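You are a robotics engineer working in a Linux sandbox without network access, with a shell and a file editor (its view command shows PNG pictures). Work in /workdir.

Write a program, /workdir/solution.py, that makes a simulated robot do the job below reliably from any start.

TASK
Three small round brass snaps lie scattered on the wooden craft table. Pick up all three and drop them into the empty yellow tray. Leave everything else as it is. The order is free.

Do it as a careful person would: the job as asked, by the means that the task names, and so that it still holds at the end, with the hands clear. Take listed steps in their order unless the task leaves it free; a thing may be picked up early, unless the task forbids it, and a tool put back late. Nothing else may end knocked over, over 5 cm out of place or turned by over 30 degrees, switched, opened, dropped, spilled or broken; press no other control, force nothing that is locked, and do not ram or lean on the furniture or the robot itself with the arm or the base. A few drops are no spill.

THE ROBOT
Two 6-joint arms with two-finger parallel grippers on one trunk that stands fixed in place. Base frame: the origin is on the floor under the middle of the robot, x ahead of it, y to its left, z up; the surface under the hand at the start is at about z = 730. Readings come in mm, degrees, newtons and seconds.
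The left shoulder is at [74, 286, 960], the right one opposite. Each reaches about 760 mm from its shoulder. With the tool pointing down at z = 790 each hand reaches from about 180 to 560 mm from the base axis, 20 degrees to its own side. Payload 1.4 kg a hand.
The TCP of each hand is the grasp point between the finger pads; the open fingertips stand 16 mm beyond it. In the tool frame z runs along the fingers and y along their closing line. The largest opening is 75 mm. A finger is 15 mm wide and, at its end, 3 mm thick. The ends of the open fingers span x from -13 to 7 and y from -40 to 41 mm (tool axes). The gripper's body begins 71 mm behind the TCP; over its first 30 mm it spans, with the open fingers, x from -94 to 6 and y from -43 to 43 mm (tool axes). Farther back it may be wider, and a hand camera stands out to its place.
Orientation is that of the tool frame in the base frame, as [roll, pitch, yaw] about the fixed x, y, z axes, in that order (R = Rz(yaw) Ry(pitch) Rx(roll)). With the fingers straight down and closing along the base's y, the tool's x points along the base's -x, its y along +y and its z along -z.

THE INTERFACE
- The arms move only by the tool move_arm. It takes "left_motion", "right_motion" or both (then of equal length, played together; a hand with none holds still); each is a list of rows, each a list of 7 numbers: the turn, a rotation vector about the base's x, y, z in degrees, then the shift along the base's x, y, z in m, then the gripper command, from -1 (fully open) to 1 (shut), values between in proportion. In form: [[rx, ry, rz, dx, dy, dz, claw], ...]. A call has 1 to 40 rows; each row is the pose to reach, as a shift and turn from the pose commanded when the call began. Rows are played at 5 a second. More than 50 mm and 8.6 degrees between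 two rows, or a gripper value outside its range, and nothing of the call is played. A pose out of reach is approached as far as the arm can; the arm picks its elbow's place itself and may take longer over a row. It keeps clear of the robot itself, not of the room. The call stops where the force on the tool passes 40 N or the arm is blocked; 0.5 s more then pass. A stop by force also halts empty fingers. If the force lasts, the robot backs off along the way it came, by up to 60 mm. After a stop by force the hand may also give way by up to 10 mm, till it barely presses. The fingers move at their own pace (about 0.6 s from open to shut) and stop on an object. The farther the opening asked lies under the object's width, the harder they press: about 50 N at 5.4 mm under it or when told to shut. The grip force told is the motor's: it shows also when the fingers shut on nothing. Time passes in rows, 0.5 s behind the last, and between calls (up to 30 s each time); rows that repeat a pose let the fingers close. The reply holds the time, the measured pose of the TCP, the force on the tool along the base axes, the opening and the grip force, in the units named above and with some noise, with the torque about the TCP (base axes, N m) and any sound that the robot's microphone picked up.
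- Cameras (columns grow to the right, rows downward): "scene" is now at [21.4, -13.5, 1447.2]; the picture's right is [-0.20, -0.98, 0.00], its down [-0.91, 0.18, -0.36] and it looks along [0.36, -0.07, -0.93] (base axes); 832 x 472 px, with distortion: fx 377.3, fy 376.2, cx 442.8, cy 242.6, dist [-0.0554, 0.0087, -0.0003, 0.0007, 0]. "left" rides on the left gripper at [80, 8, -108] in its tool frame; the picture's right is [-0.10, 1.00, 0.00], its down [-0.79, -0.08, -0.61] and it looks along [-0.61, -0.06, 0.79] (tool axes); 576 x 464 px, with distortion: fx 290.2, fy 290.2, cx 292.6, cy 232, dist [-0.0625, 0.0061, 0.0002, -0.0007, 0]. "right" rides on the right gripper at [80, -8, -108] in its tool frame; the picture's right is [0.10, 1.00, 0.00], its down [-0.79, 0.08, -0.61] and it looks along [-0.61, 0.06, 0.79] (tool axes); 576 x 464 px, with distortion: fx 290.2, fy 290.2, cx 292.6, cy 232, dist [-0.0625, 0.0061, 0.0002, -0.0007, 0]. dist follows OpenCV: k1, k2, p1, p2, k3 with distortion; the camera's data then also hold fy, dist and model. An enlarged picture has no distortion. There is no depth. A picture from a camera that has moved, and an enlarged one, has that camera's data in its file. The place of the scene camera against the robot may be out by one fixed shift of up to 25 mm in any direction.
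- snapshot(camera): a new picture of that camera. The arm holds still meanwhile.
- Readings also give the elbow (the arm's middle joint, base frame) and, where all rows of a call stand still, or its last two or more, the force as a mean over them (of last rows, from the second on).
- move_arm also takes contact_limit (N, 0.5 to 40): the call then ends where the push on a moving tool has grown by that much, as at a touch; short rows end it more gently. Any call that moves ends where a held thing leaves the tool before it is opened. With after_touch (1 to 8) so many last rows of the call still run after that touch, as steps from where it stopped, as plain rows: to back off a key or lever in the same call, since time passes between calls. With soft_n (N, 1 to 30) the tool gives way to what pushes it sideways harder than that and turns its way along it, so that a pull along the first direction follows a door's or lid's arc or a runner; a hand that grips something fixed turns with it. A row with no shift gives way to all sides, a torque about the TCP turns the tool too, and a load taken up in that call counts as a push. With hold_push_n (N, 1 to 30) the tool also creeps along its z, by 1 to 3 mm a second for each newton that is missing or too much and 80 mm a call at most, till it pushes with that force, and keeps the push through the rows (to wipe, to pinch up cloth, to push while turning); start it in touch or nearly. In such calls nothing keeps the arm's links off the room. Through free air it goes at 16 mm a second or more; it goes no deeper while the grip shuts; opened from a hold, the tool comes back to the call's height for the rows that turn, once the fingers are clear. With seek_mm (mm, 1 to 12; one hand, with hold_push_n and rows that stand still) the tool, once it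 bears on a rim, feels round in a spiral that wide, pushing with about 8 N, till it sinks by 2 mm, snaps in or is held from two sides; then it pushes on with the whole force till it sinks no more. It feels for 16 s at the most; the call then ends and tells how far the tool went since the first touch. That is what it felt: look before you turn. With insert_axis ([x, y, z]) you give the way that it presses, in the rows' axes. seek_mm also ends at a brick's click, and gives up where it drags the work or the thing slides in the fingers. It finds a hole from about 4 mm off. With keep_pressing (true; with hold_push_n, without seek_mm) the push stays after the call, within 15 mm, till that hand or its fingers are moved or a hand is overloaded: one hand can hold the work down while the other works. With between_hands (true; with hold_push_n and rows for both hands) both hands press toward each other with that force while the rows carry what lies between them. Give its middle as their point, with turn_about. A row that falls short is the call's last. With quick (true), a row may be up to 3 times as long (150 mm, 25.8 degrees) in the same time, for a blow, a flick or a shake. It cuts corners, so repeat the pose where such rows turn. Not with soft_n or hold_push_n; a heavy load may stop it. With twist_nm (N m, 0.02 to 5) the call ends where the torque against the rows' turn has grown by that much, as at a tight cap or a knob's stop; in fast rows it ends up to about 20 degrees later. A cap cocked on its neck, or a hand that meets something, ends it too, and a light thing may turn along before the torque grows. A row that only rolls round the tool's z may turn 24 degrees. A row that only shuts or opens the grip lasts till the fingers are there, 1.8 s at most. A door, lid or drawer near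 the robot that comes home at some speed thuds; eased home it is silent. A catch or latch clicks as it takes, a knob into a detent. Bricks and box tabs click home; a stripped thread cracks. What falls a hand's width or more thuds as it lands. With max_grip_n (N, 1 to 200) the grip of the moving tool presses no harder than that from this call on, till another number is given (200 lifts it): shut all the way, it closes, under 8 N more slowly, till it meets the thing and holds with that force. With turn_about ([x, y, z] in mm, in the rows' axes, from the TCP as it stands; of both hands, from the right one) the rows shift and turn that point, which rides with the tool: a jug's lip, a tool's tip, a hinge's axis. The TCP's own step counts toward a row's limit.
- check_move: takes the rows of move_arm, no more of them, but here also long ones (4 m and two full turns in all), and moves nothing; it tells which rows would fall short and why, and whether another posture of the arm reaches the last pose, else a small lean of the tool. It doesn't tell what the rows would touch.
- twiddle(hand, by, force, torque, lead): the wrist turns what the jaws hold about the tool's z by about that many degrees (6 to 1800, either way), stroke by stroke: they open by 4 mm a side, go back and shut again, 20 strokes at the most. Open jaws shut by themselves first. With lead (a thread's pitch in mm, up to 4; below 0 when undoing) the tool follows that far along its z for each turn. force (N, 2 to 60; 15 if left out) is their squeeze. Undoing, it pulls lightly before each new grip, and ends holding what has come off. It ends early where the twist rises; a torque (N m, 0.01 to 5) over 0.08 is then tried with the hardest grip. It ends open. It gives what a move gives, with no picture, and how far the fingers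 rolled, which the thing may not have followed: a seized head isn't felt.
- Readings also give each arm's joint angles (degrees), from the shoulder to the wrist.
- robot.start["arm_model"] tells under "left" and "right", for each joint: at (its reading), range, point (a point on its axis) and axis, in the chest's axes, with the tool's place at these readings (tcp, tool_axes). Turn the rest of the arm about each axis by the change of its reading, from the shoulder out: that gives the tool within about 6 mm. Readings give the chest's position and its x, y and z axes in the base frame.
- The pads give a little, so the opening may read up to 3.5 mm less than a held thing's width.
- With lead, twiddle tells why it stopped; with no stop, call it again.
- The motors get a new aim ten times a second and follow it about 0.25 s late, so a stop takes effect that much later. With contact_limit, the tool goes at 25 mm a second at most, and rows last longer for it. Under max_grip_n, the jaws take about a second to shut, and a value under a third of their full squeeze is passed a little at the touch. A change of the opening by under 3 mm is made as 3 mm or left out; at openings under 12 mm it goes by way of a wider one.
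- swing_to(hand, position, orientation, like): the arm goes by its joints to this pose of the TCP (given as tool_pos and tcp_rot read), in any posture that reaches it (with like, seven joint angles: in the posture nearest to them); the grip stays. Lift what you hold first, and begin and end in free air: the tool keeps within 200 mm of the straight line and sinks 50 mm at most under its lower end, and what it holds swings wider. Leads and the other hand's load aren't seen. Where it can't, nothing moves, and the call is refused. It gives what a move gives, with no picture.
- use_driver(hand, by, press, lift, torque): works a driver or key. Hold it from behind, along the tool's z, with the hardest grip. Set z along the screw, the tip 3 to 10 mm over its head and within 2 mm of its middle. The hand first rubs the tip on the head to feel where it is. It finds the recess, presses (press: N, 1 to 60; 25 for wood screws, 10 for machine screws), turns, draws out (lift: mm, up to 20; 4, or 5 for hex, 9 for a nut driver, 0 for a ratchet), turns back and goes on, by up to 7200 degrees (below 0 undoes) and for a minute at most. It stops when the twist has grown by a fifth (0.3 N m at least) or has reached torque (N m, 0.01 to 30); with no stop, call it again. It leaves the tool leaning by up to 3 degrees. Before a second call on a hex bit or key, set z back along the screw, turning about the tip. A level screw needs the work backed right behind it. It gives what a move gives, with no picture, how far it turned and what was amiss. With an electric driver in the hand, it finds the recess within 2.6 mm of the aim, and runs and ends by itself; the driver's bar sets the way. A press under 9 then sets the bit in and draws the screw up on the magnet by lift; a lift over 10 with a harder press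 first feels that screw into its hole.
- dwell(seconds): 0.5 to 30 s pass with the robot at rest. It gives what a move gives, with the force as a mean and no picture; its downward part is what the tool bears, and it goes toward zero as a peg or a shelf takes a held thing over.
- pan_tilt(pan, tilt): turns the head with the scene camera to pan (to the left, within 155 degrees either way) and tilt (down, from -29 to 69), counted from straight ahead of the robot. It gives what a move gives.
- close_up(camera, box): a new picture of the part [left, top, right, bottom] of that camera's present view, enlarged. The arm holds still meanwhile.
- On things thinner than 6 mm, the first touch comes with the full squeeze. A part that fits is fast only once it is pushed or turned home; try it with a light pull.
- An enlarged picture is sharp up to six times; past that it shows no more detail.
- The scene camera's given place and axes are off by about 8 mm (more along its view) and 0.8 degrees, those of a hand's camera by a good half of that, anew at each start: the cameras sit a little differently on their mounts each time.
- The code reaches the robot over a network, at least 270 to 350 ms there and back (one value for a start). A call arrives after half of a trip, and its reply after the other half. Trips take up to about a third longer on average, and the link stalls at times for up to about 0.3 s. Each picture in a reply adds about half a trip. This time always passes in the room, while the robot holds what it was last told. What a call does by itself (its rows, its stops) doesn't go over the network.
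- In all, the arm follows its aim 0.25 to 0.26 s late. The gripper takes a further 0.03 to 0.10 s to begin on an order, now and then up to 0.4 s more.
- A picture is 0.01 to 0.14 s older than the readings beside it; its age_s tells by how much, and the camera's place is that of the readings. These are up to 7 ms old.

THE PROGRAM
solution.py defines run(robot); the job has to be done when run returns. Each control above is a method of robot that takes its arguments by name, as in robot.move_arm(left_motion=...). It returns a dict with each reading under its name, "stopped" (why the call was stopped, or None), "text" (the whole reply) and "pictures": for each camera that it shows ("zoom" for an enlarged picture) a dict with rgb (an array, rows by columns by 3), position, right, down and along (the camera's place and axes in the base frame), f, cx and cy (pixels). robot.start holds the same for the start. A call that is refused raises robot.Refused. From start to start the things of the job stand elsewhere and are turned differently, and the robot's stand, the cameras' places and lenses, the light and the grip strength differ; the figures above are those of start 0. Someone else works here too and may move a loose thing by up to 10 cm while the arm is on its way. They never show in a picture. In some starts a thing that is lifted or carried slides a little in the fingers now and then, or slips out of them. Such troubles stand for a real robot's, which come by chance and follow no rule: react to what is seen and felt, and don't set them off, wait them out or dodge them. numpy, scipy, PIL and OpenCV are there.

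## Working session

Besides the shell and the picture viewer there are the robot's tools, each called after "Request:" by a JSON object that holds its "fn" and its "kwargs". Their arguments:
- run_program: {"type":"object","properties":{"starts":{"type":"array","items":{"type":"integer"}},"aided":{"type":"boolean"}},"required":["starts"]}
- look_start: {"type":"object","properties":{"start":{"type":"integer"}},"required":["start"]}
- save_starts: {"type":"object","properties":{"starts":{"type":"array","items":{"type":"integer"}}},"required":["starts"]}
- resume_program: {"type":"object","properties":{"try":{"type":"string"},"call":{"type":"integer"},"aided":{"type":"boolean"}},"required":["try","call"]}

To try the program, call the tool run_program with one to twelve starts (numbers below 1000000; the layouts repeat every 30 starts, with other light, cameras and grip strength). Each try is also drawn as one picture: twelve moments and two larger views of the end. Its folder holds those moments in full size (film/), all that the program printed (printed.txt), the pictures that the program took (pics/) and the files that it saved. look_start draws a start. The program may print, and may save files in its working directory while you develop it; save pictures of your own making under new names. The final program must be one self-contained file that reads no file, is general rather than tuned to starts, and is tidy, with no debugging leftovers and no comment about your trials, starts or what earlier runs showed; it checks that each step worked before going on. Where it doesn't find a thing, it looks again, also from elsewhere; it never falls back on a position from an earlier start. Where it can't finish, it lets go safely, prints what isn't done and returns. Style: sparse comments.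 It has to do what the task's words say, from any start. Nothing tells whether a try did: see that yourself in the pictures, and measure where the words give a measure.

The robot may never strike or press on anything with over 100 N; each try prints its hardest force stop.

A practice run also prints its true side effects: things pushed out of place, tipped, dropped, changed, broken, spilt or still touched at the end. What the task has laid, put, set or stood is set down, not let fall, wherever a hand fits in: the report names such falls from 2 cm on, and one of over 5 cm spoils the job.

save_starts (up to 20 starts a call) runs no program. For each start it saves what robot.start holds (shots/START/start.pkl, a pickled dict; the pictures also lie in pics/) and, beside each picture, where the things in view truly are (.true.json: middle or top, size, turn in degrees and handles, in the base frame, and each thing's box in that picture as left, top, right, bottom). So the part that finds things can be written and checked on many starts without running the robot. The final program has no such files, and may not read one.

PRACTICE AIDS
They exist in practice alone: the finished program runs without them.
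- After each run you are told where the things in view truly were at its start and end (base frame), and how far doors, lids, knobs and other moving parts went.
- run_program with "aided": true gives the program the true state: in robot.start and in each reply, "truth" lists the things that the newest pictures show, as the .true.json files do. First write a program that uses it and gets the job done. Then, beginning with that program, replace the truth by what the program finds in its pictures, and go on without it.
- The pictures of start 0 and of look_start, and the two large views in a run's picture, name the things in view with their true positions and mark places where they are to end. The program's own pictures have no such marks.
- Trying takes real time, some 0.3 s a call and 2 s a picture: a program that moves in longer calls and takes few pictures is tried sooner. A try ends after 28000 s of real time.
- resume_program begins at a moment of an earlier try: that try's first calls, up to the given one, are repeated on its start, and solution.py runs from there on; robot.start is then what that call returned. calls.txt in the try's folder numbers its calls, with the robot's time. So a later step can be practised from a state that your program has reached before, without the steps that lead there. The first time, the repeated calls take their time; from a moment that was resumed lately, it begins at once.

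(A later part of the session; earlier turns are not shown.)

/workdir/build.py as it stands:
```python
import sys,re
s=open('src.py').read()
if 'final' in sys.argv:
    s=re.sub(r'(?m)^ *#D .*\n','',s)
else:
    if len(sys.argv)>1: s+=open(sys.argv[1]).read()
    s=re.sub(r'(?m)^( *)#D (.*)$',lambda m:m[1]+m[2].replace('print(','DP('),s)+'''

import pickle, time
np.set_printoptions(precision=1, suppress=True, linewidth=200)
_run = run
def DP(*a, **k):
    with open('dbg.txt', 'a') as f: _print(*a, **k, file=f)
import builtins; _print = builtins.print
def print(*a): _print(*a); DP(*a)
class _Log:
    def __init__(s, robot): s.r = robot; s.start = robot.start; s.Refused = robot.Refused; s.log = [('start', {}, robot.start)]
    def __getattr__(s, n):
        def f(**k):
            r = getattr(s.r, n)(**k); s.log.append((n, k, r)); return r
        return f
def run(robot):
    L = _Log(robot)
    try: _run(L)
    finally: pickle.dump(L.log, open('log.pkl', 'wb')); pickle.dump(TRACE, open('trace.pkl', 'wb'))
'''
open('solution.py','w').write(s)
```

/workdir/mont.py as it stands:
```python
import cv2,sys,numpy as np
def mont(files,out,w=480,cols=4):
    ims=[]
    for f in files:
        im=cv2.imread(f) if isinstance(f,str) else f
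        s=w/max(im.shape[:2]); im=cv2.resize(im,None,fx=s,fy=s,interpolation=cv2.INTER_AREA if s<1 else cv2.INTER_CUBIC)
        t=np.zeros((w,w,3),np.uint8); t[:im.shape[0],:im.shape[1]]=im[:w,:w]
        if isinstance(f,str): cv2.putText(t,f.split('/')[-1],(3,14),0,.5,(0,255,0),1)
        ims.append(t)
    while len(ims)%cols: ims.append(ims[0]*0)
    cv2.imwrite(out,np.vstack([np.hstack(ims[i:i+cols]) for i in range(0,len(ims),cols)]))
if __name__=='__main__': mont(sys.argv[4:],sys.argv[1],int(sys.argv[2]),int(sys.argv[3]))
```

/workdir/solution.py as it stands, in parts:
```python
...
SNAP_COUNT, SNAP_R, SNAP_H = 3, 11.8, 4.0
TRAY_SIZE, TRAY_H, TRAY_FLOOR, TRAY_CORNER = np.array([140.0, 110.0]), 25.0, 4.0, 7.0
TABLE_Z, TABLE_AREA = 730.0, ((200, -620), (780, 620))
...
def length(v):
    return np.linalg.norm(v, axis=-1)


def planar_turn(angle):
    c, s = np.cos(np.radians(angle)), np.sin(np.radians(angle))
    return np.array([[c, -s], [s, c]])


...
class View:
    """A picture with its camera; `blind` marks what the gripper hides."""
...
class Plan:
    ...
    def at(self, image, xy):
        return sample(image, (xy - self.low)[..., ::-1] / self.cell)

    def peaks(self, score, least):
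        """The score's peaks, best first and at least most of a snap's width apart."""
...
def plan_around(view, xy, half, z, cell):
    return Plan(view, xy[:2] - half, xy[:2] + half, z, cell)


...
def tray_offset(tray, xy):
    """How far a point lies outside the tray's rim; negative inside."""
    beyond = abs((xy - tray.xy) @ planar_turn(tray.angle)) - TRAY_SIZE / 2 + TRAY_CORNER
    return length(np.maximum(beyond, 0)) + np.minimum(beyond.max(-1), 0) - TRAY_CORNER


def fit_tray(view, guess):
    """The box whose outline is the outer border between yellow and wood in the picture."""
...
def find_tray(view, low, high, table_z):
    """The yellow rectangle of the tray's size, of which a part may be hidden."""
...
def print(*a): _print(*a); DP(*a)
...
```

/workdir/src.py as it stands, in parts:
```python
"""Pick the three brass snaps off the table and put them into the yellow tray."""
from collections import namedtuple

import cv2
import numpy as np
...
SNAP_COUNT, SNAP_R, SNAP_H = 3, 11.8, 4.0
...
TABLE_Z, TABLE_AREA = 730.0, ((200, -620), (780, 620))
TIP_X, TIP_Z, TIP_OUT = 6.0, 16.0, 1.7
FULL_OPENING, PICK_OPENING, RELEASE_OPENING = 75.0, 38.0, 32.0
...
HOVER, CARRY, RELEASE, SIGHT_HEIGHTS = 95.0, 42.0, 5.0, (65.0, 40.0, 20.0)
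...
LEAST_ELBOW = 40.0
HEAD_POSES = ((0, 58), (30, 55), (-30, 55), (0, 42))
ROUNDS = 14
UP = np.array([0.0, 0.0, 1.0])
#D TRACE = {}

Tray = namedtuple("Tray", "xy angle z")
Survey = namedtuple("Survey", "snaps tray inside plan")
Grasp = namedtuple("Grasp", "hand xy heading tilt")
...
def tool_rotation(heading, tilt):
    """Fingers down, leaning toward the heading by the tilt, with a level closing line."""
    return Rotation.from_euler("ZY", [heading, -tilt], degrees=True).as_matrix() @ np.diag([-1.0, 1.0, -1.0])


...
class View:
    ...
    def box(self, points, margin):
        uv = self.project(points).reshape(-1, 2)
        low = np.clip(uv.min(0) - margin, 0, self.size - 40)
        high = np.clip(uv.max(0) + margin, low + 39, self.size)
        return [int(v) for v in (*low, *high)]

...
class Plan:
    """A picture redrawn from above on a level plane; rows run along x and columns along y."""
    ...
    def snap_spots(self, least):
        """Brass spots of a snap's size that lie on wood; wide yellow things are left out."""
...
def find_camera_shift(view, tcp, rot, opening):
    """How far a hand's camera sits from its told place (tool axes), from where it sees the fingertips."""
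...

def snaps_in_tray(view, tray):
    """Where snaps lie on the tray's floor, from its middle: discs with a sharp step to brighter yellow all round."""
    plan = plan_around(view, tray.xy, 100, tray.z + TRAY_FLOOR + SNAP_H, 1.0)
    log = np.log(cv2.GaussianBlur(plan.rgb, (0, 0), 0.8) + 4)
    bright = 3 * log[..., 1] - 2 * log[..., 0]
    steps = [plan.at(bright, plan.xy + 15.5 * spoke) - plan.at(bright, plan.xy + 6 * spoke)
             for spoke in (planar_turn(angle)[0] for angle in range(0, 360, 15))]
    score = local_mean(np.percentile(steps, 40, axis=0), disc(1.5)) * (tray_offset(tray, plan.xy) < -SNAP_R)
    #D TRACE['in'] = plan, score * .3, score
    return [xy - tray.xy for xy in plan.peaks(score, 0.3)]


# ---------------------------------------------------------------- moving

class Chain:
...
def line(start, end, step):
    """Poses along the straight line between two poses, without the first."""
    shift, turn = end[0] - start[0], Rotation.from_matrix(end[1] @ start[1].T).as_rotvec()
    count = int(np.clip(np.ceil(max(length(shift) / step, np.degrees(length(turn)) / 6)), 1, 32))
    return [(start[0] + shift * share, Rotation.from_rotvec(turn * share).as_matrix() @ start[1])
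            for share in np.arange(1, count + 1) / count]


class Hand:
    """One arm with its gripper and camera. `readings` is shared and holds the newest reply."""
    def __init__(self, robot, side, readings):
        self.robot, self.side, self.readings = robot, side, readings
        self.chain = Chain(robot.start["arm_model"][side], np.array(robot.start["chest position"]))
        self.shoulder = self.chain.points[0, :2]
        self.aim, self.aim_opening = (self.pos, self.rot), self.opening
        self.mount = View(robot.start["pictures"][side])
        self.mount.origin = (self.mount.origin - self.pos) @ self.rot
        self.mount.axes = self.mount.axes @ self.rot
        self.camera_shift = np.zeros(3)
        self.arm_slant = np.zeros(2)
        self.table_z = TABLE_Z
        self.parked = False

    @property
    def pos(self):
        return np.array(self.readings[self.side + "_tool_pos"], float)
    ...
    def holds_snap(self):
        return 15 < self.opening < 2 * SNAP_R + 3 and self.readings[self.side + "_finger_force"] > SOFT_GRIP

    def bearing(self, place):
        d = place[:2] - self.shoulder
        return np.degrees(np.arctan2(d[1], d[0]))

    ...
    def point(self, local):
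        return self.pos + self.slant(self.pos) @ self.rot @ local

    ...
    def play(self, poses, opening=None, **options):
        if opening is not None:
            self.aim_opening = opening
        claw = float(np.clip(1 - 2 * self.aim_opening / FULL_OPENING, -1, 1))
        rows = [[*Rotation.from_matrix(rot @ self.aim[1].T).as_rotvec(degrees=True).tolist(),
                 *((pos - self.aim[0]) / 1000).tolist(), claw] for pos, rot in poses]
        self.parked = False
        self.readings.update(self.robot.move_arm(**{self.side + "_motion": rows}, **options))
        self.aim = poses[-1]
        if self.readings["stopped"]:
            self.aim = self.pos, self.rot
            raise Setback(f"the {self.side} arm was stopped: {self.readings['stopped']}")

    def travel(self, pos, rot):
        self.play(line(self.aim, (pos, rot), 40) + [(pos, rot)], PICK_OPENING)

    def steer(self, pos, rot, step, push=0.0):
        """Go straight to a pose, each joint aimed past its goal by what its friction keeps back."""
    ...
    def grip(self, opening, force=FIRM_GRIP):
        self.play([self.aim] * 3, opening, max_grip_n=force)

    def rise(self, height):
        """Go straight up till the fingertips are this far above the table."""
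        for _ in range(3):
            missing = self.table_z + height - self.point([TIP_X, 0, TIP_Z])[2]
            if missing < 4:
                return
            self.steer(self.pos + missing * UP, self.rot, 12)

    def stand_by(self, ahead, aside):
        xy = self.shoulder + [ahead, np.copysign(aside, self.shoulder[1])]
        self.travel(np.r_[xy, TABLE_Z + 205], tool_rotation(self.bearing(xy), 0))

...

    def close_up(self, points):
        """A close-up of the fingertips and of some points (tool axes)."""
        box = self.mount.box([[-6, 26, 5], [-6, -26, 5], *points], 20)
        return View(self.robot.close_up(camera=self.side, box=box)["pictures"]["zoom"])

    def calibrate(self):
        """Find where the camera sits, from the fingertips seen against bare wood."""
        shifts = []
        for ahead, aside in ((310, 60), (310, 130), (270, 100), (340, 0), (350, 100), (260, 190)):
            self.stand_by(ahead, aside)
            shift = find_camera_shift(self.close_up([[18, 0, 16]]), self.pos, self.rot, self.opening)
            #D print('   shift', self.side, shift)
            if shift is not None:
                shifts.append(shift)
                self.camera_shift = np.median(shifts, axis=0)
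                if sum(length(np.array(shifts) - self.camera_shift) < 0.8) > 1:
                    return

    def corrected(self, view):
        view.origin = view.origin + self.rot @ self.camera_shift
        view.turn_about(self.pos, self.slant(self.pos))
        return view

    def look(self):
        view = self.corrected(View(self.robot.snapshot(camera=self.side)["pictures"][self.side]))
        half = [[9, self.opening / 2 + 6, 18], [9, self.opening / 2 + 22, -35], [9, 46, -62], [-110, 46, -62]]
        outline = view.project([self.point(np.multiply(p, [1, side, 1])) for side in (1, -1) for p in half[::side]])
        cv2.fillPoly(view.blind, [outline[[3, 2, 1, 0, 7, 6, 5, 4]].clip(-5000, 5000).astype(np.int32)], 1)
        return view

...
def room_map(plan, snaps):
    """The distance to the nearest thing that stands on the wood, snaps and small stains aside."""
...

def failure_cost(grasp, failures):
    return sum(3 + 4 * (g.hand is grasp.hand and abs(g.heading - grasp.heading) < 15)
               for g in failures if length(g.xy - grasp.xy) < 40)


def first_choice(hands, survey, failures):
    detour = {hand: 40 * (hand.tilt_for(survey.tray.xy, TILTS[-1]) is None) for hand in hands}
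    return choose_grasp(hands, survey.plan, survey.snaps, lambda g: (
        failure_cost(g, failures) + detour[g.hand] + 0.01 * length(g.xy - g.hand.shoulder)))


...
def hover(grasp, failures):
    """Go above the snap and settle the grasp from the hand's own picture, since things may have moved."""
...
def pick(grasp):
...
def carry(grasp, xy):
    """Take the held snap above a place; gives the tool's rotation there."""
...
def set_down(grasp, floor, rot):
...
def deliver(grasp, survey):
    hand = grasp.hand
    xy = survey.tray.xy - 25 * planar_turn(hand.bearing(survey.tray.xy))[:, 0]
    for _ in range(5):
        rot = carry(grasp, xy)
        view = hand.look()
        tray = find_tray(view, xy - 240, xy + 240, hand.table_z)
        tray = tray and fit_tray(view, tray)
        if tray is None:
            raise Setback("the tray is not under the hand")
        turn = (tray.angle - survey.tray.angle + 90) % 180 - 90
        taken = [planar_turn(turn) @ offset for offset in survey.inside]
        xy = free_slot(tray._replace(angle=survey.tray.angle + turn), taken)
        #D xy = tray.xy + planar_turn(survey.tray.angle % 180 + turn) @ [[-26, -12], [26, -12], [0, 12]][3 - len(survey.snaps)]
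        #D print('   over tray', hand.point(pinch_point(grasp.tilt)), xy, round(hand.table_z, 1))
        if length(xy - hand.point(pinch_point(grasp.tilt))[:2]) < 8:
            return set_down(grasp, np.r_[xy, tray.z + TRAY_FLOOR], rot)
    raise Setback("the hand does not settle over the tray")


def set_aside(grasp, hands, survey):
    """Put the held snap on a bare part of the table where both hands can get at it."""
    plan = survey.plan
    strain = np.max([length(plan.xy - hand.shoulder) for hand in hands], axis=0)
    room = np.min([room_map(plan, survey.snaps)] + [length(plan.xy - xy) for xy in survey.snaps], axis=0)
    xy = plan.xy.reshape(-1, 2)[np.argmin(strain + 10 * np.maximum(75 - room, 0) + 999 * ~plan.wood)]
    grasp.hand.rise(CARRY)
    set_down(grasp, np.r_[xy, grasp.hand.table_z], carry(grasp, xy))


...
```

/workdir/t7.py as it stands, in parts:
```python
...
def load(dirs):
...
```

View /workdir/pics/m.png

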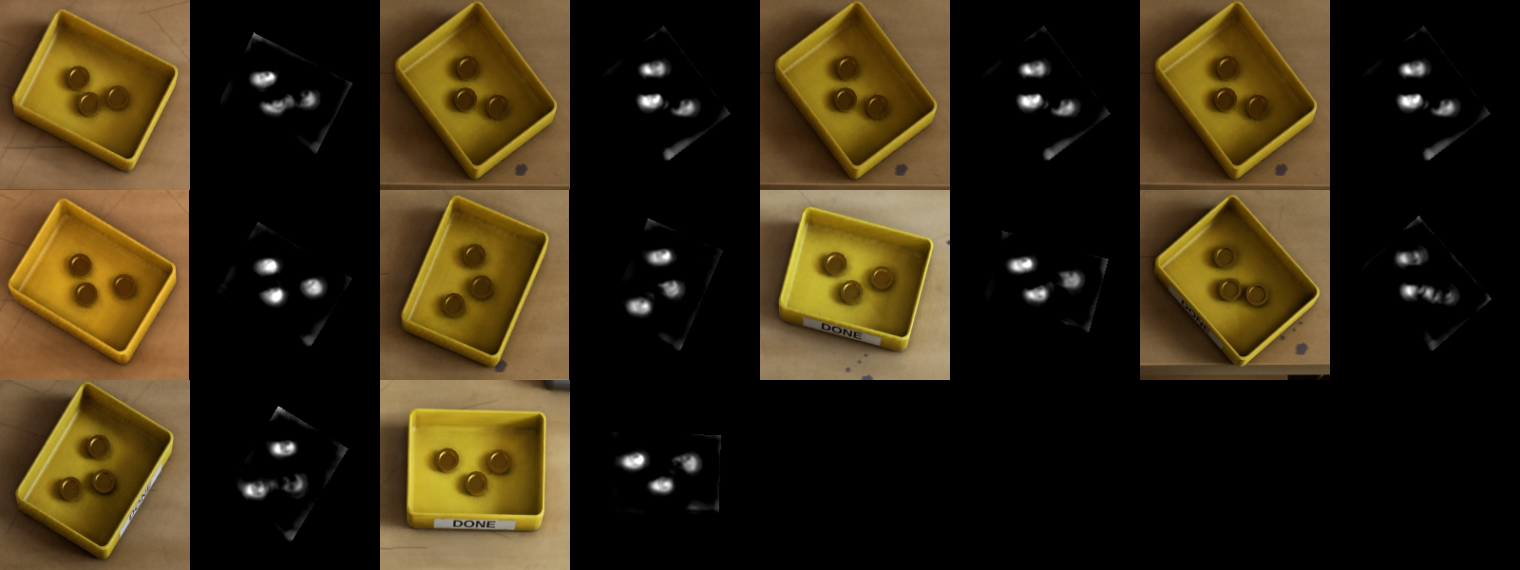

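```bash
cd /workdir && cat > t11.py <<'E'
import pickle,numpy as np,cv2,sys,glob,os
import solution as S
from solution import *
from mont import mont
S.DP=lambda *a,**k:None
if not os.path.exists('trays.pkl') or len(sys.argv)>1:
    D=[]
    for d in sorted(sum([glob.glob(f'runs/{a}_*') for a in sys.argv[1:]],[])):
        L=pickle.load(open(d+'/log.pkl','rb'))
        for i,(n,k,r) in enumerate(L):
            if n=='snapshot' and k['camera']=='scene': v=View(r['pictures']['scene']);first=True
            if n=='close_up' and k['camera']=='scene' and first:
                first=False
                z=View(r['pictures']['zoom']);t=find_tray(v,*TABLE_AREA,730.);t=fit_tray(z,t) or t
                D.append((d[5:],z,t))
    pickle.dump(D,open('trays.pkl','wb'))
D=pickle.load(open('trays.pkl','rb'))
def sc(view,tray):
    plan = plan_around(view, tray.xy, 100, tray.z + TRAY_FLOOR + SNAP_H, 1.0)
    log = np.log(cv2.GaussianBlur(plan.rgb, (0, 0), 1.0) + 4)
    bright = 2 * log[..., 1] - log[..., 0]
    slope=np.dstack(np.gradient(bright))
    slope/= np.hypot(length(slope),0.02)[...,None]
    votes=[]
    for spoke in (planar_turn(a)[0] for a in range(0,360,15)):
        outward=np.maximum(slope@spoke,0)**4
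        votes.append(np.max([plan.at(outward,plan.xy+r*spoke) for r in (11.5,12.5,13.5)],axis=0))
    score=np.mean(votes,axis=0)*(tray_offset(tray, plan.xy) < -SNAP_R+3)
    return plan,score.astype(np.float32)
ims=[];last=None
for n,z,t in D:
    plan,score=sc(z,t)
    if n!=last: print('\n',n,end=' ')
    last=n
    print([round(100*float(plan.at(score,p[None])[0])) for p in plan.peaks(score,.05)][:4],end=' ')
    ims+=[plan.rgb[::-1,::-1,::-1].astype(np.uint8),np.dstack([np.clip(score[::-1,::-1]*300,0,255).astype(np.uint8)]*3)]
mont(ims[-24:],'pics/m.png',190,8)
E
python3 t11.py 008 009
```

```text
Traceback (most recent call last):
  File "/workdir/t11.py", line 33, in <module>
    if n!=last: print('\n',n,end=' ')
                ~~~~~^^^^^^^^^^^^^^^^
TypeError: print() got an unexpected keyword argument 'end'
```

```bash
cd /workdir && sed -i 's/^from mont import mont/from mont import mont\nfrom builtins import print/' t11.py && python3 t11.py
```

```text
 008_start0 [52, 49, 37, 30] [54, 50, 40, 31] [92, 56, 48, 35] [94, 93, 54, 48] [94, 92, 54, 49] [94, 92, 55, 48] [94, 90, 87, 53] 
 008_start11 [53, 52, 45, 30] [91, 52, 49, 48] [91, 52, 48, 45] [91, 91, 53, 51] [93, 91, 91, 53] 
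 009_start1 [51, 48, 43, 32] [95, 51, 47, 44] [97, 94, 50, 46] [97, 97, 94, 51] 
 009_start2 [53, 47, 38, 31] [54, 46, 40, 30] [94, 54, 46, 39] [94, 93, 56, 47] [93, 93, 91, 53] 
 009_start21 [46, 44, 39, 30] [90, 46, 44, 40] [93, 90, 46, 46] [93, 93, 89, 44] 
 009_start3 [56, 49, 45, 31] [86, 52, 51, 47] [89, 85, 53, 50] [89, 87, 73, 54] 
 009_start4 [60, 49, 48, 40] [91, 62, 50, 50] [91, 90, 58, 49] [91, 91, 60, 52] [91, 90, 79, 60] 
 009_start5 [50, 45, 35, 31] [49, 44, 35, 31] [90, 50, 44, 33] [94, 90, 50, 45] [94, 92, 89, 51] 
```

```bash
cd /workdir && sed -i 's/score=np.mean(votes,axis=0)/score=np.sort(votes,axis=0)[:12].mean(0)/' t11.py && python3 t11.py
```

```text
 008_start0 [25, 16, 13, 9] [29, 18, 15, 10] [89, 32, 15, 13] [91, 89, 29, 15] [91, 89, 30, 15] [90, 89, 32, 14] [91, 84, 79, 29] 
 008_start11 [31, 24, 15, 7] [86, 24, 24, 23] [86, 25, 22, 15] [87, 86, 28, 26] [89, 86, 85, 23] 
 009_start1 [27, 16, 13, 5] [92, 26, 18, 13] [96, 92, 23, 16] [97, 97, 90, 26] 
 009_start2 [28, 11, 8, 8] [30, 14, 10, 8] [90, 31, 11, 9] [91, 89, 34, 14] [89, 89, 85, 31] 
 009_start21 [21, 20, 11, 8] [84, 21, 19, 12] [90, 84, 22, 22] [89, 89, 82, 23] 
 009_start3 [35, 19, 18, 9] [76, 26, 19, 16] [82, 75, 27, 22] [83, 78, 53, 31] 
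 009_start4 [34, 24, 16, 15] [86, 39, 25, 17] [85, 84, 31, 25] [86, 85, 36, 27] [85, 85, 65, 36] 
 009_start5 [18, 16, 8] [17, 16, 8, 6] [85, 17, 16, 8] [91, 85, 18, 15] [91, 87, 85, 19] 
```

```bash
cd /workdir && ls runs/009_start3 runs/009_start3/pics | head -50; cat t3.py; python3 -c "
import json;d=json.load(open('shots/7/pics/000_scene.true.json'));print(str(d)[:1800])"
```

```text
runs/009_start3:
calls.txt
film
film.png
log.pkl
pics
printed.txt
solution.py
trace.pkl

runs/009_start3/pics:
000_left.json
000_left.png
000_right.json
000_right.png
000_scene.json
000_scene.png
003_zoom.json
003_zoom.png
006_zoom.json
006_zoom.png
008_zoom.json
008_zoom.png
010_zoom.json
010_zoom.png
014_scene.json
014_scene.png
015_zoom.json
015_zoom.png
017_right.json
017_right.png
020_zoom.json
020_zoom.png
022_zoom.json
022_zoom.png
024_zoom.json
024_zoom.png
034_right.json
034_right.png
036_right.json
036_right.png
043_scene.json
043_scene.png
044_zoom.json
044_zoom.png
046_right.json
046_right.png
049_zoom.json
049_zoom.png
051_zoom.json
import pickle,json,numpy as np,sys,io,contextlib
import solution as S
for s in range(40):
    st=pickle.load(open(f'shots/{s}/start.pkl','rb'));tr=json.load(open(f'shots/{s}/pics/000_scene.true.json'))['things']
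    v=S.View(st['pictures']['scene']);p=S.Plan(v,*S.TABLE_AREA,732,1.5)
    with contextlib.redirect_stdout(io.StringIO()): t=S.find_tray(v,*S.TABLE_AREA,730.,30)
    T=[x for x in tr if x['name']=='badge tray'][0];sn=[np.array(x['centre'][:2]) for x in tr if x['name']=='brass snap']
    lv={}
    for th in (.3,.4,.5,.6,.7,.8,.9):
        for xy in p.snap_spots(th): lv[tuple(xy)]=th
    good=[v_ for k,v_ in lv.items() if min(np.linalg.norm(x-k) for x in sn)<40];bad=[(int(k[0]),int(k[1]),v_) for k,v_ in lv.items() if min(np.linalg.norm(x-k) for x in sn)>=40]
    print(s,None if t is None else (t.xy-T['centre'][:2]).round(), '' if t is None else round((t.angle-T['yaw']+90)%180-90),good,bad[:5],len(bad))
{'time_s': 0.0, 'things': [{'name': 'brass snap', 'centre': [440.0, 233.0, 732.0], 'size': [24.0, 24.0, 4.0], 'yaw': -36.0, 'tilt': 0, 'foot_top_z': [730.0, 734.0], 'box': [396, 222, 407, 231]}, {'name': 'badge tray', 'centre': [533.0, 2.0, 742.0], 'size': [140.0, 110.0, 25.0], 'yaw': 70.0, 'tilt': 0, 'foot_top_z': [730.0, 755.0], 'box': [525, 198, 555, 249]}, {'name': 'brass snap', 'centre': [387.0, -245.0, 732.0], 'size': [24.0, 24.0, 4.0], 'yaw': 162.0, 'tilt': 0, 'foot_top_z': [730.0, 734.0], 'box': [616, 299, 629, 311]}, {'name': 'brass snap', 'centre': [418.0, -326.0, 732.0], 'size': [24.0, 24.0, 4.0], 'yaw': -151.0, 'tilt': 0, 'foot_top_z': [730.0, 734.0], 'box': [658, 296, 671, 307]}, {'name': 'plotter pen', 'centre': [650.0, 0.0, 763.0], 'size': [23.0, 23.0, 58.0], 'yaw': 0.0, 'tilt': 0, 'foot_top_z': [734.0, 792.0], 'box': [522, 163, 533, 176]}, {'name': 'pin back', 'centre': [625.0, -165.0, 736.0], 'size': [56.0, 56.0, 4.0], 'yaw': 0.0, 'tilt': 0, 'foot_top_z': [734.0, 738.0], 'box': [581, 190, 607, 210]}, {'name': 'badge shell', 'centre': [626.0, 166.0, 736.0],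 'size': [58.0, 58.0, 4.0], 'yaw': 0.0, 'tilt': 0, 'foot_top_z': [734.0, 738.0], 'box': [442, 158, 463, 178]}, {'name': 'pin back', 'centre': [626.0, -234.0, 736.0], 'size': [56.0, 56.0, 4.0], 'yaw': 0.0, 'tilt': 0, 'foot_top_z': [734.0, 738.0], 'box': [612, 197, 621, 216]}]}
```

```bash
cd /workdir && python3 - <<'E'
import pickle,cv2,numpy as np
ims=[]
for d in ['009_start3','009_start4','009_start1','009_start2']:
    L=pickle.load(open(f'runs/{d}/log.pkl','rb'))
    for n,k,r in L:
        if n=='snapshot' and k['camera']=='scene': ims.append(r['pictures']['scene']['rgb'][...,::-1]);break
cv2.imwrite('pics/m.png',np.vstack([np.hstack(ims[:2]),np.hstack(ims[2:])]))
E
```

```text
(no output)
```

View /workdir/pics/m.png

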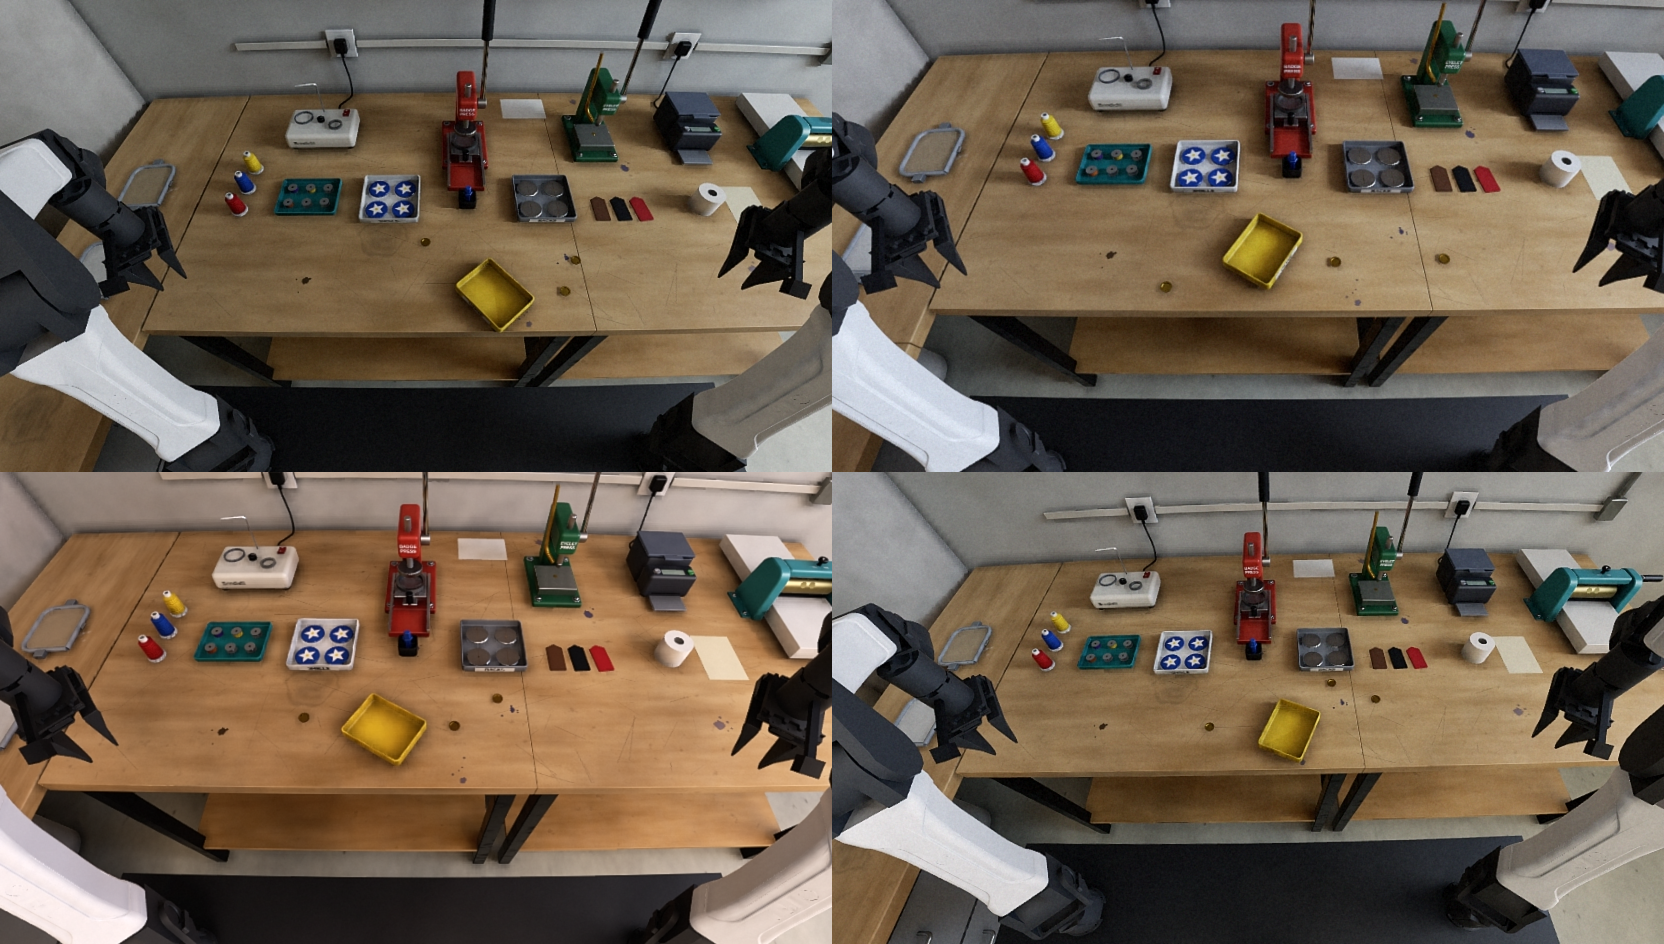

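```bash
cd /workdir && python3 - <<'E'
import re
s=open('src.py').read()
a=s.index('def snaps_in_tray'); b=s.index('# ---------------------------------------------------------------- moving')
s=s[:a]+'''def snaps_in_tray(view, tray):
    """Where snaps lie on the tray's floor, from its middle: discs with an edge to brighter yellow all round."""
    plan = plan_around(view, tray.xy, 100, tray.z + TRAY_FLOOR + SNAP_H, 1.0)
    log = np.log(cv2.GaussianBlur(plan.rgb, (0, 0), 1.0) + 4)
    slope = np.dstack(np.gradient(2 * log[..., 1] - log[..., 0]))
    slope /= np.hypot(length(slope), 0.02)[..., None]
    votes = [np.max([plan.at(np.maximum(slope @ spoke, 0) ** 4, plan.xy + r * spoke) for r in (11.5, 12.5, 13.5)], 0)
             for spoke in (planar_turn(angle)[0] for angle in range(0, 360, 15))]
    score = np.sort(votes, axis=0)[:12].mean(0) * (tray_offset(tray, plan.xy) < 3 - SNAP_R)
    #D print('   in tray', [round(float(plan.at(score, p[None])[0]), 2) for p in plan.peaks(score, 0.3)])
    return [xy - tray.xy for xy in plan.peaks(score, 0.47)]


'''+s[b:]
open('src.py','w').write(s)
E
cat > exp2.py <<'E'


def run(robot):
    readings = dict(robot.start)
    h = Hand(robot, "right", readings)
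    rot = tool_rotation(0, 15)
    def probe(tag):
        E = []
        for p in ([400, -330, 820], [410, -320, 790], [400, -335, 770], [420, -330, 800]):
            p = np.array(p, float)
            h.steer(p, rot, 12)
            E.append(np.r_[h.pos - p, Rotation.from_matrix(h.rot @ rot.T).as_rotvec(degrees=True)])
        print(tag, np.mean(E, 0).round(2), np.std(E, 0).round(2))
    h.travel(np.array([380., -330, 880]), rot)
    probe('first'); probe('again')
    try:
        h.play(line(h.aim, (h.aim[0] - 90 * UP, rot), 10), contact_limit=10)
    except Setback as e: print(e); print(readings['text'][:600])
    h.rise(60); probe('after touch')
    try:
        h.play(line(h.aim, (h.aim[0] - 110 * UP, rot), 6))
    except Setback as e: print(e); print(readings['text'][:600])
    h.rise(60); probe('after force stop')
    p = np.array([380., -330, 880])
    readings.update(robot.swing_to(hand='right', position=p.tolist(), orientation=Rotation.from_matrix(rot).as_euler('xyz', degrees=True).tolist(), like=list(readings['right_joint angles'])))
    print(readings['text'][:400]); print(h.pos - p)
    h.aim = p, rot
    probe('after swing'); probe('again')
E
python3 build.py exp2.py; python3 -c "
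import json;d=json.load(open('shots/0/pics/000_scene.true.json'));print([(t['name'],t['centre']) for t in d['things']])"
```

```text
[('brass snap', [492.0, 209.0, 732.0]), ('badge tray', [466.0, -8.0, 742.0]), ('brass snap', [443.0, -193.0, 732.0]), ('brass snap', [367.0, -366.0, 732.0]), ('pin back', [626.0, -284.0, 736.0]), ('pin back', [625.0, -215.0, 736.0]), ('leather tag', [631.0, -400.0, 731.0]), ('pin back tray', [660.0, -250.0, 740.0]), ('leather tag', [631.0, -455.0, 731.0]), ('pin back', [695.0, -286.0, 736.0]), ('leather tag', [631.0, -510.0, 731.0]), ('pin back', [696.0, -216.0, 736.0]), ('plotter pen', [650.0, -50.0, 763.0]), ('pen cup', [650.0, -50.0, 745.0])]
```

```bash
cd /workdir && sed -i 's/\[400, -330, 820\], \[410, -320, 790\], \[400, -335, 770\], \[420, -330, 800\]/[450, -310, 820], [460, -300, 790], [450, -315, 770], [470, -310, 800]/' exp2.py && python3 build.py exp2.py
```

```text
(no output)
```

Request:
{"fn": "run_program", "kwargs": {"starts": [0]}}

```text
start 0: the program ran to its end; ended at 65 s after 30 calls; force stops 0; side effects: none; picture: runs/010_start0/film.png
truly, at the start (base frame, mm): brass snap middle [492.0, 209.0, 732.0], turned 62.0 degrees; badge tray middle [466.0, -8.0, 742.0], turned 64.0 degrees; brass snap middle [443.0, -193.0, 732.0], turned -138.0 degrees; brass snap middle [367.0, -366.0, 732.0], turned -154.0 degrees; pin back middle [626.0, -284.0, 736.0], turned 0.0 degrees; pin back middle [625.0, -215.0, 736.0], turned 0.0 degrees; leather tag middle [631.0, -400.0, 731.0], turned 0.0 degrees; pin back tray middle [660.0, -250.0, 740.0], turned -90.0 degrees; leather tag middle [631.0, -455.0, 731.0], turned 4.0 degrees; pin back middle [695.0, -286.0, 736.0], turned 0.0 degrees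; leather tag middle [631.0, -510.0, 731.0], turned 8.0 degrees; pin back middle [696.0, -216.0, 736.0], turned 0.0 degrees; plotter pen middle [650.0, -50.0, 763.0], turned 0.0 degrees; pen cup middle [650.0, -50.0, 745.0], turned 0.0 degrees
truly, at the end (base frame, mm): brass snap middle [492.0, 209.0, 732.0], turned 62.0 degrees; badge tray middle [466.0, -8.0, 742.0], turned 64.0 degrees; brass snap middle [443.0, -193.0, 732.0], turned -138.0 degrees; brass snap middle [367.0, -366.0, 732.0], turned -154.0 degrees; pin back middle [626.0, -284.0, 736.0], turned 0.0 degrees; pin back middle [625.0, -215.0, 736.0], turned 0.0 degrees; leather tag middle [631.0, -400.0, 731.0], turned 0.0 degrees; pin back tray middle [660.0, -250.0, 740.0], turned -90.0 degrees; leather tag middle [631.0, -455.0, 731.0], turned 4.0 degrees; pin back middle [695.0, -286.0, 736.0], turned 0.0 degrees; pin back middle [696.0, -216.0, 736.0], turned 0.0 degrees; leather tag middle [631.0, -510.0, 731.0], turned 8.0 degrees; plotter pen middle [650.0, -50.0, 763.0], turned 0.0 degrees; pen cup middle [650.0, -50.0, 745.0], turned 0.0 degrees; label roll middle [640.0, -680.0, 758.0], turned 0.0 degrees; eyelet press ram middle [880.0, -430.0, 873.0], slid to -0.0 (shut 0.0, open 31.0)
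truly, parts that move: eyelet press ram slides from 0 (shut) to 31 (open) mm: -0 at the start, -0 to -0 on the way, -0 at the end
first [ 0.1 -0.3  0.8  0.1  0.1 -0.1] [0.5 0.2 0.5 0.2 0.  0.2]
again [ 0.2 -0.5  0.6 -0.   0.1 -0.1] [0.6 0.4 0.3 0.1 0.1 0.1]
the right arm was stopped: stopped in row 8 (right hand): the force on the tool changed by as much as was asked; the commanded pose now lies on the row's line, as far along as the tool got
time_s: 22.0
left_tool_pos: [263.8, 62.8, 993.3]
left_tcp_rot: [179.7, -0.3, 179.7]
left_contact_force: [-0.5, -0.4, 0.5]
left_torque: [0.01, -0.01, -0.02]
left_opening: 74.9
left_finger_force: 0.1
left_joint angles: [43.8, 16.1, 0.0, 83.1, 81.1, 90.1, 43.5]
left_elbow: [127.0, 235.1, 1214.0]
right_tool_pos: [473.4, -311.8, 749.9]
right_tcp_rot: [-179.9, 15.1, 180.0]
right_contact_force: [-0.4, -0.1, 0.9]
right_torque: [-0.03, 0.06, 0.02]
right_opening: 38.0
right_finger_force: 0.1
right_joint angles: [-1.6, 42.7, 0.0, 100.6, 21.6, 89.7, -1.5]
right_elbow: [259.1, -306.2, 1154.1]
right joints 
after touch [ 0.4  1.  -1.2  0.1 -0.1  0. ] [0.6 0.6 0.6 0.1 0.1 0.1]
after force stop [ 0.8  1.5 -0.5 -0.  -0.2 -0.2] [0.3 0.8 0.8 0.1 0.1 0.1]
time_s: 48.4
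left_tool_pos: [263.6, 62.7, 993.3]
left_tcp_rot: [179.7, -0.3, 179.6]
left_contact_force: [1.7, -0.3, 0.1]
left_torque: [0.02, 0.01, -0.02]
left_opening: 74.9
left_finger_force: 0.0
left_joint angles: [43.8, 16.1, 0.0, 83.1, 81.2, 90.1, 43.5]
left_elbow: [127.0, 235.1, 1214.0]
right_tool_pos: [384.4, -330.0, 881.6]
right_tcp_rot: [-179.8, 15.6, 179.9]
right_contact_force: [2.1, 0.5, 
[4.4 0.  1.6]
after swing [ 0.1 -0.5  0.7 -0.  -0.3 -0. ] [0.3 0.2 0.4 0.1 0.1 0.1]
again [ 0.4 -0.2  1.   0.  -0.1  0. ] [0.3 0.2 0.5 0.  0.1 0.1]
```

```bash
cd /workdir && python3 - <<'E'
s=open('src.py').read()
def rep(a,b,n=1):
    global s
    assert s.count(a)==n,(a,s.count(a))
    s=s.replace(a,b)
rep('from collections import namedtuple\n','from collections import namedtuple\nfrom contextlib import suppress\n')
rep('''HEAD_POSES = ((0, 58), (30, 55), (-30, 55), (0, 42))
ROUNDS = 14
''','''HEAD_POSES = ((0, 58), (30, 55), (-30, 55), (0, 42))
# Places high over the table: ahead of a shoulder, outward from it, and the hand's twist outward.
PARKING = (260, 190)
LOOKOUTS = ((260, 190), (260, 0), (260, -190), (430, 0, -70))
CALIBRATION_PLACES = ((310, 60), (310, 130), (270, 100), (340, 0), (350, 100), (260, 190))
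ROUNDS = 16
''')
rep('''        self.parked = False

    @property
    def pos''','''        self.calibrated = self.parked = self.adrift = False

    @property
    def pos''')
rep('''            self.aim = self.pos, self.rot
            raise''','''            self.aim, self.adrift = (self.pos, self.rot), True
            raise''')
a=s.index('    def stand_by'); b=s.index('    def close_up')
s=s[:a]+'''    def stand_by(self, ahead, aside, twist=0):
        outward = np.sign(self.shoulder[1])
        xy = self.shoulder + [ahead, aside * outward]
        self.travel(np.r_[xy, TABLE_Z + 205], tool_rotation(self.bearing(xy) + twist * outward, 0))

    def let_go(self):
        """Lower a held snap till it touches down, and open."""
        if self.holds_snap():
            height = max(self.point([TIP_X, 0, TIP_Z])[2] - self.table_z, 0)
            with suppress(Setback):
                self.play(line(self.aim, (self.aim[0] - height * UP, self.aim[1]), 5), contact_limit=10)
        if self.aim_opening < RELEASE_OPENING:
            self.grip(RELEASE_OPENING)

    def park(self):
        if self.parked:
            return
        self.let_go()
        self.rise(HOVER - 25)
        self.stand_by(*PARKING)
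        if self.adrift:
            # After a stop the commanded pose is known only roughly; a swing sets it anew.
            angles = Rotation.from_matrix(self.aim[1]).as_euler("xyz", degrees=True)
            self.readings.update(self.robot.swing_to(hand=self.side, position=self.aim[0].tolist(), orientation=angles.tolist(),
                                                     like=list(self.readings[self.side + "_joint angles"])))
        self.parked, self.adrift = True, False

'''+s[b:]
a=s.index('    def calibrate'); b=s.index('    def corrected')
s=s[:a]+'''    def calibrate(self):
        """Find where the camera sits, from the fingertips seen against bare wood."""
        shifts = []
        for place in CALIBRATION_PLACES:
            if self.calibrated:
                return
            self.stand_by(*place)
            shift = find_camera_shift(self.close_up([[18, 0, 16]]), self.pos, self.rot, self.opening)
            #D print('   shift', self.side, shift)
            if shift is not None:
                shifts.append(shift)
                self.camera_shift = np.median(shifts, axis=0)
                self.calibrated = sum(length(np.array(shifts) - self.camera_shift) < 0.8) > 1

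'''+s[b:]
rep("        #D xy = tray.xy + planar_turn(survey.tray.angle % 180 + turn) @ [[-26, -12], [26, -12], [0, 12]][3 - len(survey.snaps)]\n","")
a=s.index('def set_aside')
s=s[:a]+'''def set_aside(grasp, hands, plan):
    """Put the held snap on a bare part of the table where both hands can get at it."""
    snaps = plan.snap_spots(0.3)
    strain = np.max([length(plan.xy - hand.shoulder) for hand in hands], axis=0)
    room = np.min([room_map(plan, snaps)] + [length(plan.xy - xy) for xy in snaps], axis=0)
    xy = plan.xy.reshape(-1, 2)[np.argmin(strain + 10 * np.maximum(75 - room, 0) + 999 * ~plan.wood)]
    #D print('   set aside at', xy)
    grasp.hand.rise(CARRY)
    set_down(grasp, np.r_[xy, grasp.hand.table_z], carry(grasp, xy))


# ---------------------------------------------------------------- the job

def scene_view(robot):
    return View(robot.snapshot(camera="scene")["pictures"]["scene"])


def scene_close_up(robot, view, xy, half):
    corners = [[xy[0] + a * half, xy[1] + b * half, TABLE_Z + 10] for a in (-1, 1) for b in (-1, 1)]
    return View(robot.close_up(camera="scene", box=view.box(corners, 3))["pictures"]["zoom"])


def table_plan(view):
    return Plan(view, *TABLE_AREA, TABLE_Z + SNAP_H / 2, 1.5)


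def outlooks(robot, hands):
    """Pictures of the table, first from the head and then from the hands."""
    for hand in hands:
        hand.park()
    for pan, tilt in HEAD_POSES:
        robot.pan_tilt(pan=pan, tilt=tilt)
        yield scene_view(robot)
    robot.pan_tilt(pan=HEAD_POSES[0][0], tilt=HEAD_POSES[0][1])
    for hand in hands:
        for place in LOOKOUTS:
            hand.stand_by(*place)
            yield hand.look()
        hand.park()


def look_round(robot, hands, failures):
    """Look from one place after another, till there is a snap to fetch or all are seen in the tray."""
    survey = Survey([], None, [], None)
    for count, view in enumerate(outlooks(robot, hands)):
        tray = find_tray(view, *TABLE_AREA, TABLE_Z)
        if tray:
            near = scene_close_up(robot, view, tray.xy, 100) if count < len(HEAD_POSES) else view
            tray = fit_tray(near, tray) or tray
            inside = snaps_in_tray(near, tray)
            if not survey.tray or len(inside) > len(survey.inside):
                survey = survey._replace(tray=tray, inside=inside)
        if survey.tray:
            plan = table_plan(view)
            snaps = [xy for xy in plan.snap_spots(0.3 if count else 0.5) if tray_offset(survey.tray, xy) > 5]
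            survey = survey._replace(snaps=snaps, plan=plan)
            #D print('survey', count, np.array(survey.snaps).tolist(), len(survey.inside))
            grasp = first_choice(hands, survey, failures)
            if grasp or len(survey.inside) >= SNAP_COUNT:
                return survey, grasp
    return survey, None


def fetch(robot, hands, survey, grasp, failures):
    """Take one snap to the tray; a grasp that fails is noted, so that the next one differs."""
    for hand in hands:
        if hand is not grasp.hand:
            hand.park()
    grasp.hand.calibrate()
    #D print('grasp', grasp.hand.side, grasp.xy, round(grasp.heading - grasp.hand.bearing(grasp.xy)), grasp.tilt, end=' ')
    try:
        grasp = hover(grasp, failures)
        #D print('->', grasp.xy, round(grasp.heading - grasp.hand.bearing(grasp.xy)), grasp.tilt)
        pick(grasp)
        deliver(grasp, survey)
    except Setback as trouble:
        print("Trying again:", trouble)
        failures.append(grasp)
        if grasp.hand.holds_snap():
            set_aside(grasp, hands, table_plan(scene_view(robot)))


def run(robot):
    readings = dict(robot.start)
    hands = [Hand(robot, side, readings) for side in ("left", "right")]
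    survey, failures = Survey([], None, [], None), []
    for rounds_left in range(ROUNDS, -1, -1):
        try:
            survey, grasp = look_round(robot, hands, failures)
            if grasp is None or not rounds_left:
                break
            fetch(robot, hands, survey, grasp, failures)
        except (Setback, robot.Refused) as trouble:
            print("Trying again:", trouble)
    for hand in hands:
        with suppress(Setback, robot.Refused):
            hand.park()
    if not survey.tray:
        print("Not done: the yellow tray was not found.")
    elif len(survey.inside) < SNAP_COUNT:
        print(f"Not done: only {len(survey.inside)} of the {SNAP_COUNT} snaps are seen in the tray.")
    else:
        print("Done: the snaps are in the tray.")
'''
open('src.py','w').write(s)
E
python3 build.py && python3 -c "import solution" && cat > t3.py <<'E'
import pickle,json,numpy as np,sys,io,contextlib
import solution as S
S.DP=lambda *a,**k:None
for s in range(40):
    st=pickle.load(open(f'shots/{s}/start.pkl','rb'));tr=json.load(open(f'shots/{s}/pics/000_scene.true.json'))['things']
    v=S.View(st['pictures']['scene']);p=S.Plan(v,*S.TABLE_AREA,732,1.5)
    t=S.find_tray(v,*S.TABLE_AREA,730.)
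    T=[x for x in tr if x['name']=='badge tray'][0];sn=[np.array(x['centre'][:2]) for x in tr if x['name']=='brass snap']
    lv={}
    for th in (.3,.4,.5,.6,.7,.8,.9):
        for xy in p.snap_spots(th): lv[tuple(xy)]=th
    good=[v_ for k,v_ in lv.items() if min(np.linalg.norm(x-k) for x in sn)<45];bad=[(int(k[0]),int(k[1]),v_) for k,v_ in lv.items() if min(np.linalg.norm(x-k) for x in sn)>=45]
    print(s,None if t is None else (t.xy-T['centre'][:2]).round(),len(sn),good,bad[:5])
E
python3 t3.py
```

```text
0 [ -8. -12.] 3 [0.9, 0.9] [(444, 52, 0.5), (435, 32, 0.4), (533, -26, 0.3)]
1 [-30.  16.] 3 [0.9, 0.9] [(297, 14, 0.3)]
2 [-10.  17.] 3 [0.9, 0.9] [(236, -74, 0.3)]
3 [-17. -14.] 3 [0.9, 0.9, 0.8] [(209, -105, 0.3)]
4 [4. 8.] 3 [0.9, 0.9] [(233, -114, 0.3), (251, -59, 0.3)]
5 [ 2. 16.] 3 [0.9] [(240, -101, 0.3)]
6 [ 4. 12.] 3 [0.9, 0.9, 0.4] []
7 None 3 [0.9, 0.9, 0.9] [(459, -56, 0.6), (219, -26, 0.3), (261, 305, 0.3)]
8 [8. 8.] 3 [0.9, 0.8, 0.7] [(218, -57, 0.3)]
9 [0. 6.] 3 [0.9, 0.9, 0.8] []
10 [-4.  8.] 3 [0.9, 0.9, 0.9] [(386, -206, 0.4), (210, -102, 0.3)]
11 [ 2. 12.] 3 [0.8, 0.8] [(387, -6, 0.3)]
12 [17.  3.] 3 [0.9, 0.8] []
13 [-21.  -7.] 3 [0.9, 0.9] [(555, 34, 0.7)]
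14 [-12.   0.] 3 [0.9, 0.9, 0.9] []
15 [ -6. -24.] 3 [0.9, 0.8, 0.8] []
16 [6. 2.] 3 [0.9, 0.9, 0.9] []
17 [24. 15.] 3 [0.9, 0.9, 0.9] []
18 [-7. 10.] 3 [0.9, 0.3] [(246, -81, 0.3)]
19 [ 2. 17.] 3 [0.9, 0.9, 0.9] []
20 [-17. -10.] 3 [0.9, 0.9, 0.8] [(240, -77, 0.3), (306, 317, 0.3)]
21 [-16.  11.] 3 [0.9, 0.8, 0.7] []
22 [-12.  11.] 3 [0.9, 0.9] []
23 [-12.   1.] 3 [0.9, 0.9, 0.9] []
24 [4. 6.] 3 [0.9, 0.9, 0.8] []
25 [  3. -14.] 3 [0.9, 0.9, 0.9] [(221, -74, 0.3), (221, -48, 0.3)]
26 [-16.  19.] 3 [0.9, 0.9, 0.9] [(225, -93, 0.3)]
27 [-2. -4.] 3 [0.9, 0.9, 0.9] []
28 [-6. 15.] 3 [0.9, 0.9] []
29 [ 2. 11.] 3 [0.9, 0.9, 0.8] [(266, -66, 0.3)]
30 [-24.  10.] 3 [0.9, 0.9, 0.9] []
31 [-20.  16.] 3 [0.9, 0.8] []
32 [-3.  4.] 3 [0.9, 0.9, 0.9] []
33 [13. 13.] 3 [0.9, 0.9, 0.7] [(776, 560, 0.6), (389, -167, 0.5), (231, -98, 0.3)]
34 [-8.  6.] 3 [0.9, 0.7] [(557, 34, 0.7), (399, 11, 0.7), (552, 13, 0.5), (419, 4, 0.3), (242, -120, 0.3)]
35 [-8.  6.] 3 [0.9, 0.9, 0.9] []
36 [-14.  12.] 3 [0.9, 0.9, 0.9] [(209, -107, 0.3)]
37 [ -8. -24.] 3 [0.9, 0.9, 0.9] [(623, 26, 0.4)]
38 [-2. 21.] 3 [0.9, 0.9, 0.8] [(215, -48, 0.3)]
39 [10. -6.] 3 [0.9, 0.9, 0.7] [(252, -110, 0.3)]
```

```bash
cd /workdir && python3 - <<'E'
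s=open('src.py').read()
def rep(a,b,n=1):
    global s
    assert s.count(a)==n,(a,s.count(a))
    s=s.replace(a,b)
rep('''def failure_cost(grasp, failures):
    return sum(3 + 4 * (g.hand is grasp.hand and abs(g.heading - grasp.heading) < 15)
               for g in failures if length(g.xy - grasp.xy) < 40)
''','''def failures_near(xy, failures):
    return [grasp for grasp in failures if length(grasp.xy - xy) < 40]


def failure_cost(grasp, failures):
    return sum(3 + 4 * (g.hand is grasp.hand and abs(g.heading - grasp.heading) < 15)
               for g in failures_near(grasp.xy, failures))
''')
rep('''            snaps = [xy for xy in plan.snap_spots(0.3 if count else 0.5) if tray_offset(survey.tray, xy) > 5]
            survey = survey._replace(snaps=snaps, plan=plan)
''','''            spots = plan.snap_spots(0.5)
            if count and len(survey.inside) < SNAP_COUNT:
                spots += [xy for xy in plan.snap_spots(0.3)[len(spots):] if len(failures_near(xy, failures)) < 2]
            survey = survey._replace(snaps=[xy for xy in spots if tray_offset(survey.tray, xy) > 5], plan=plan)
''')
open('src.py','w').write(s)
E
python3 build.py && python3 -c "import solution"
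```

```text
(no output)
```

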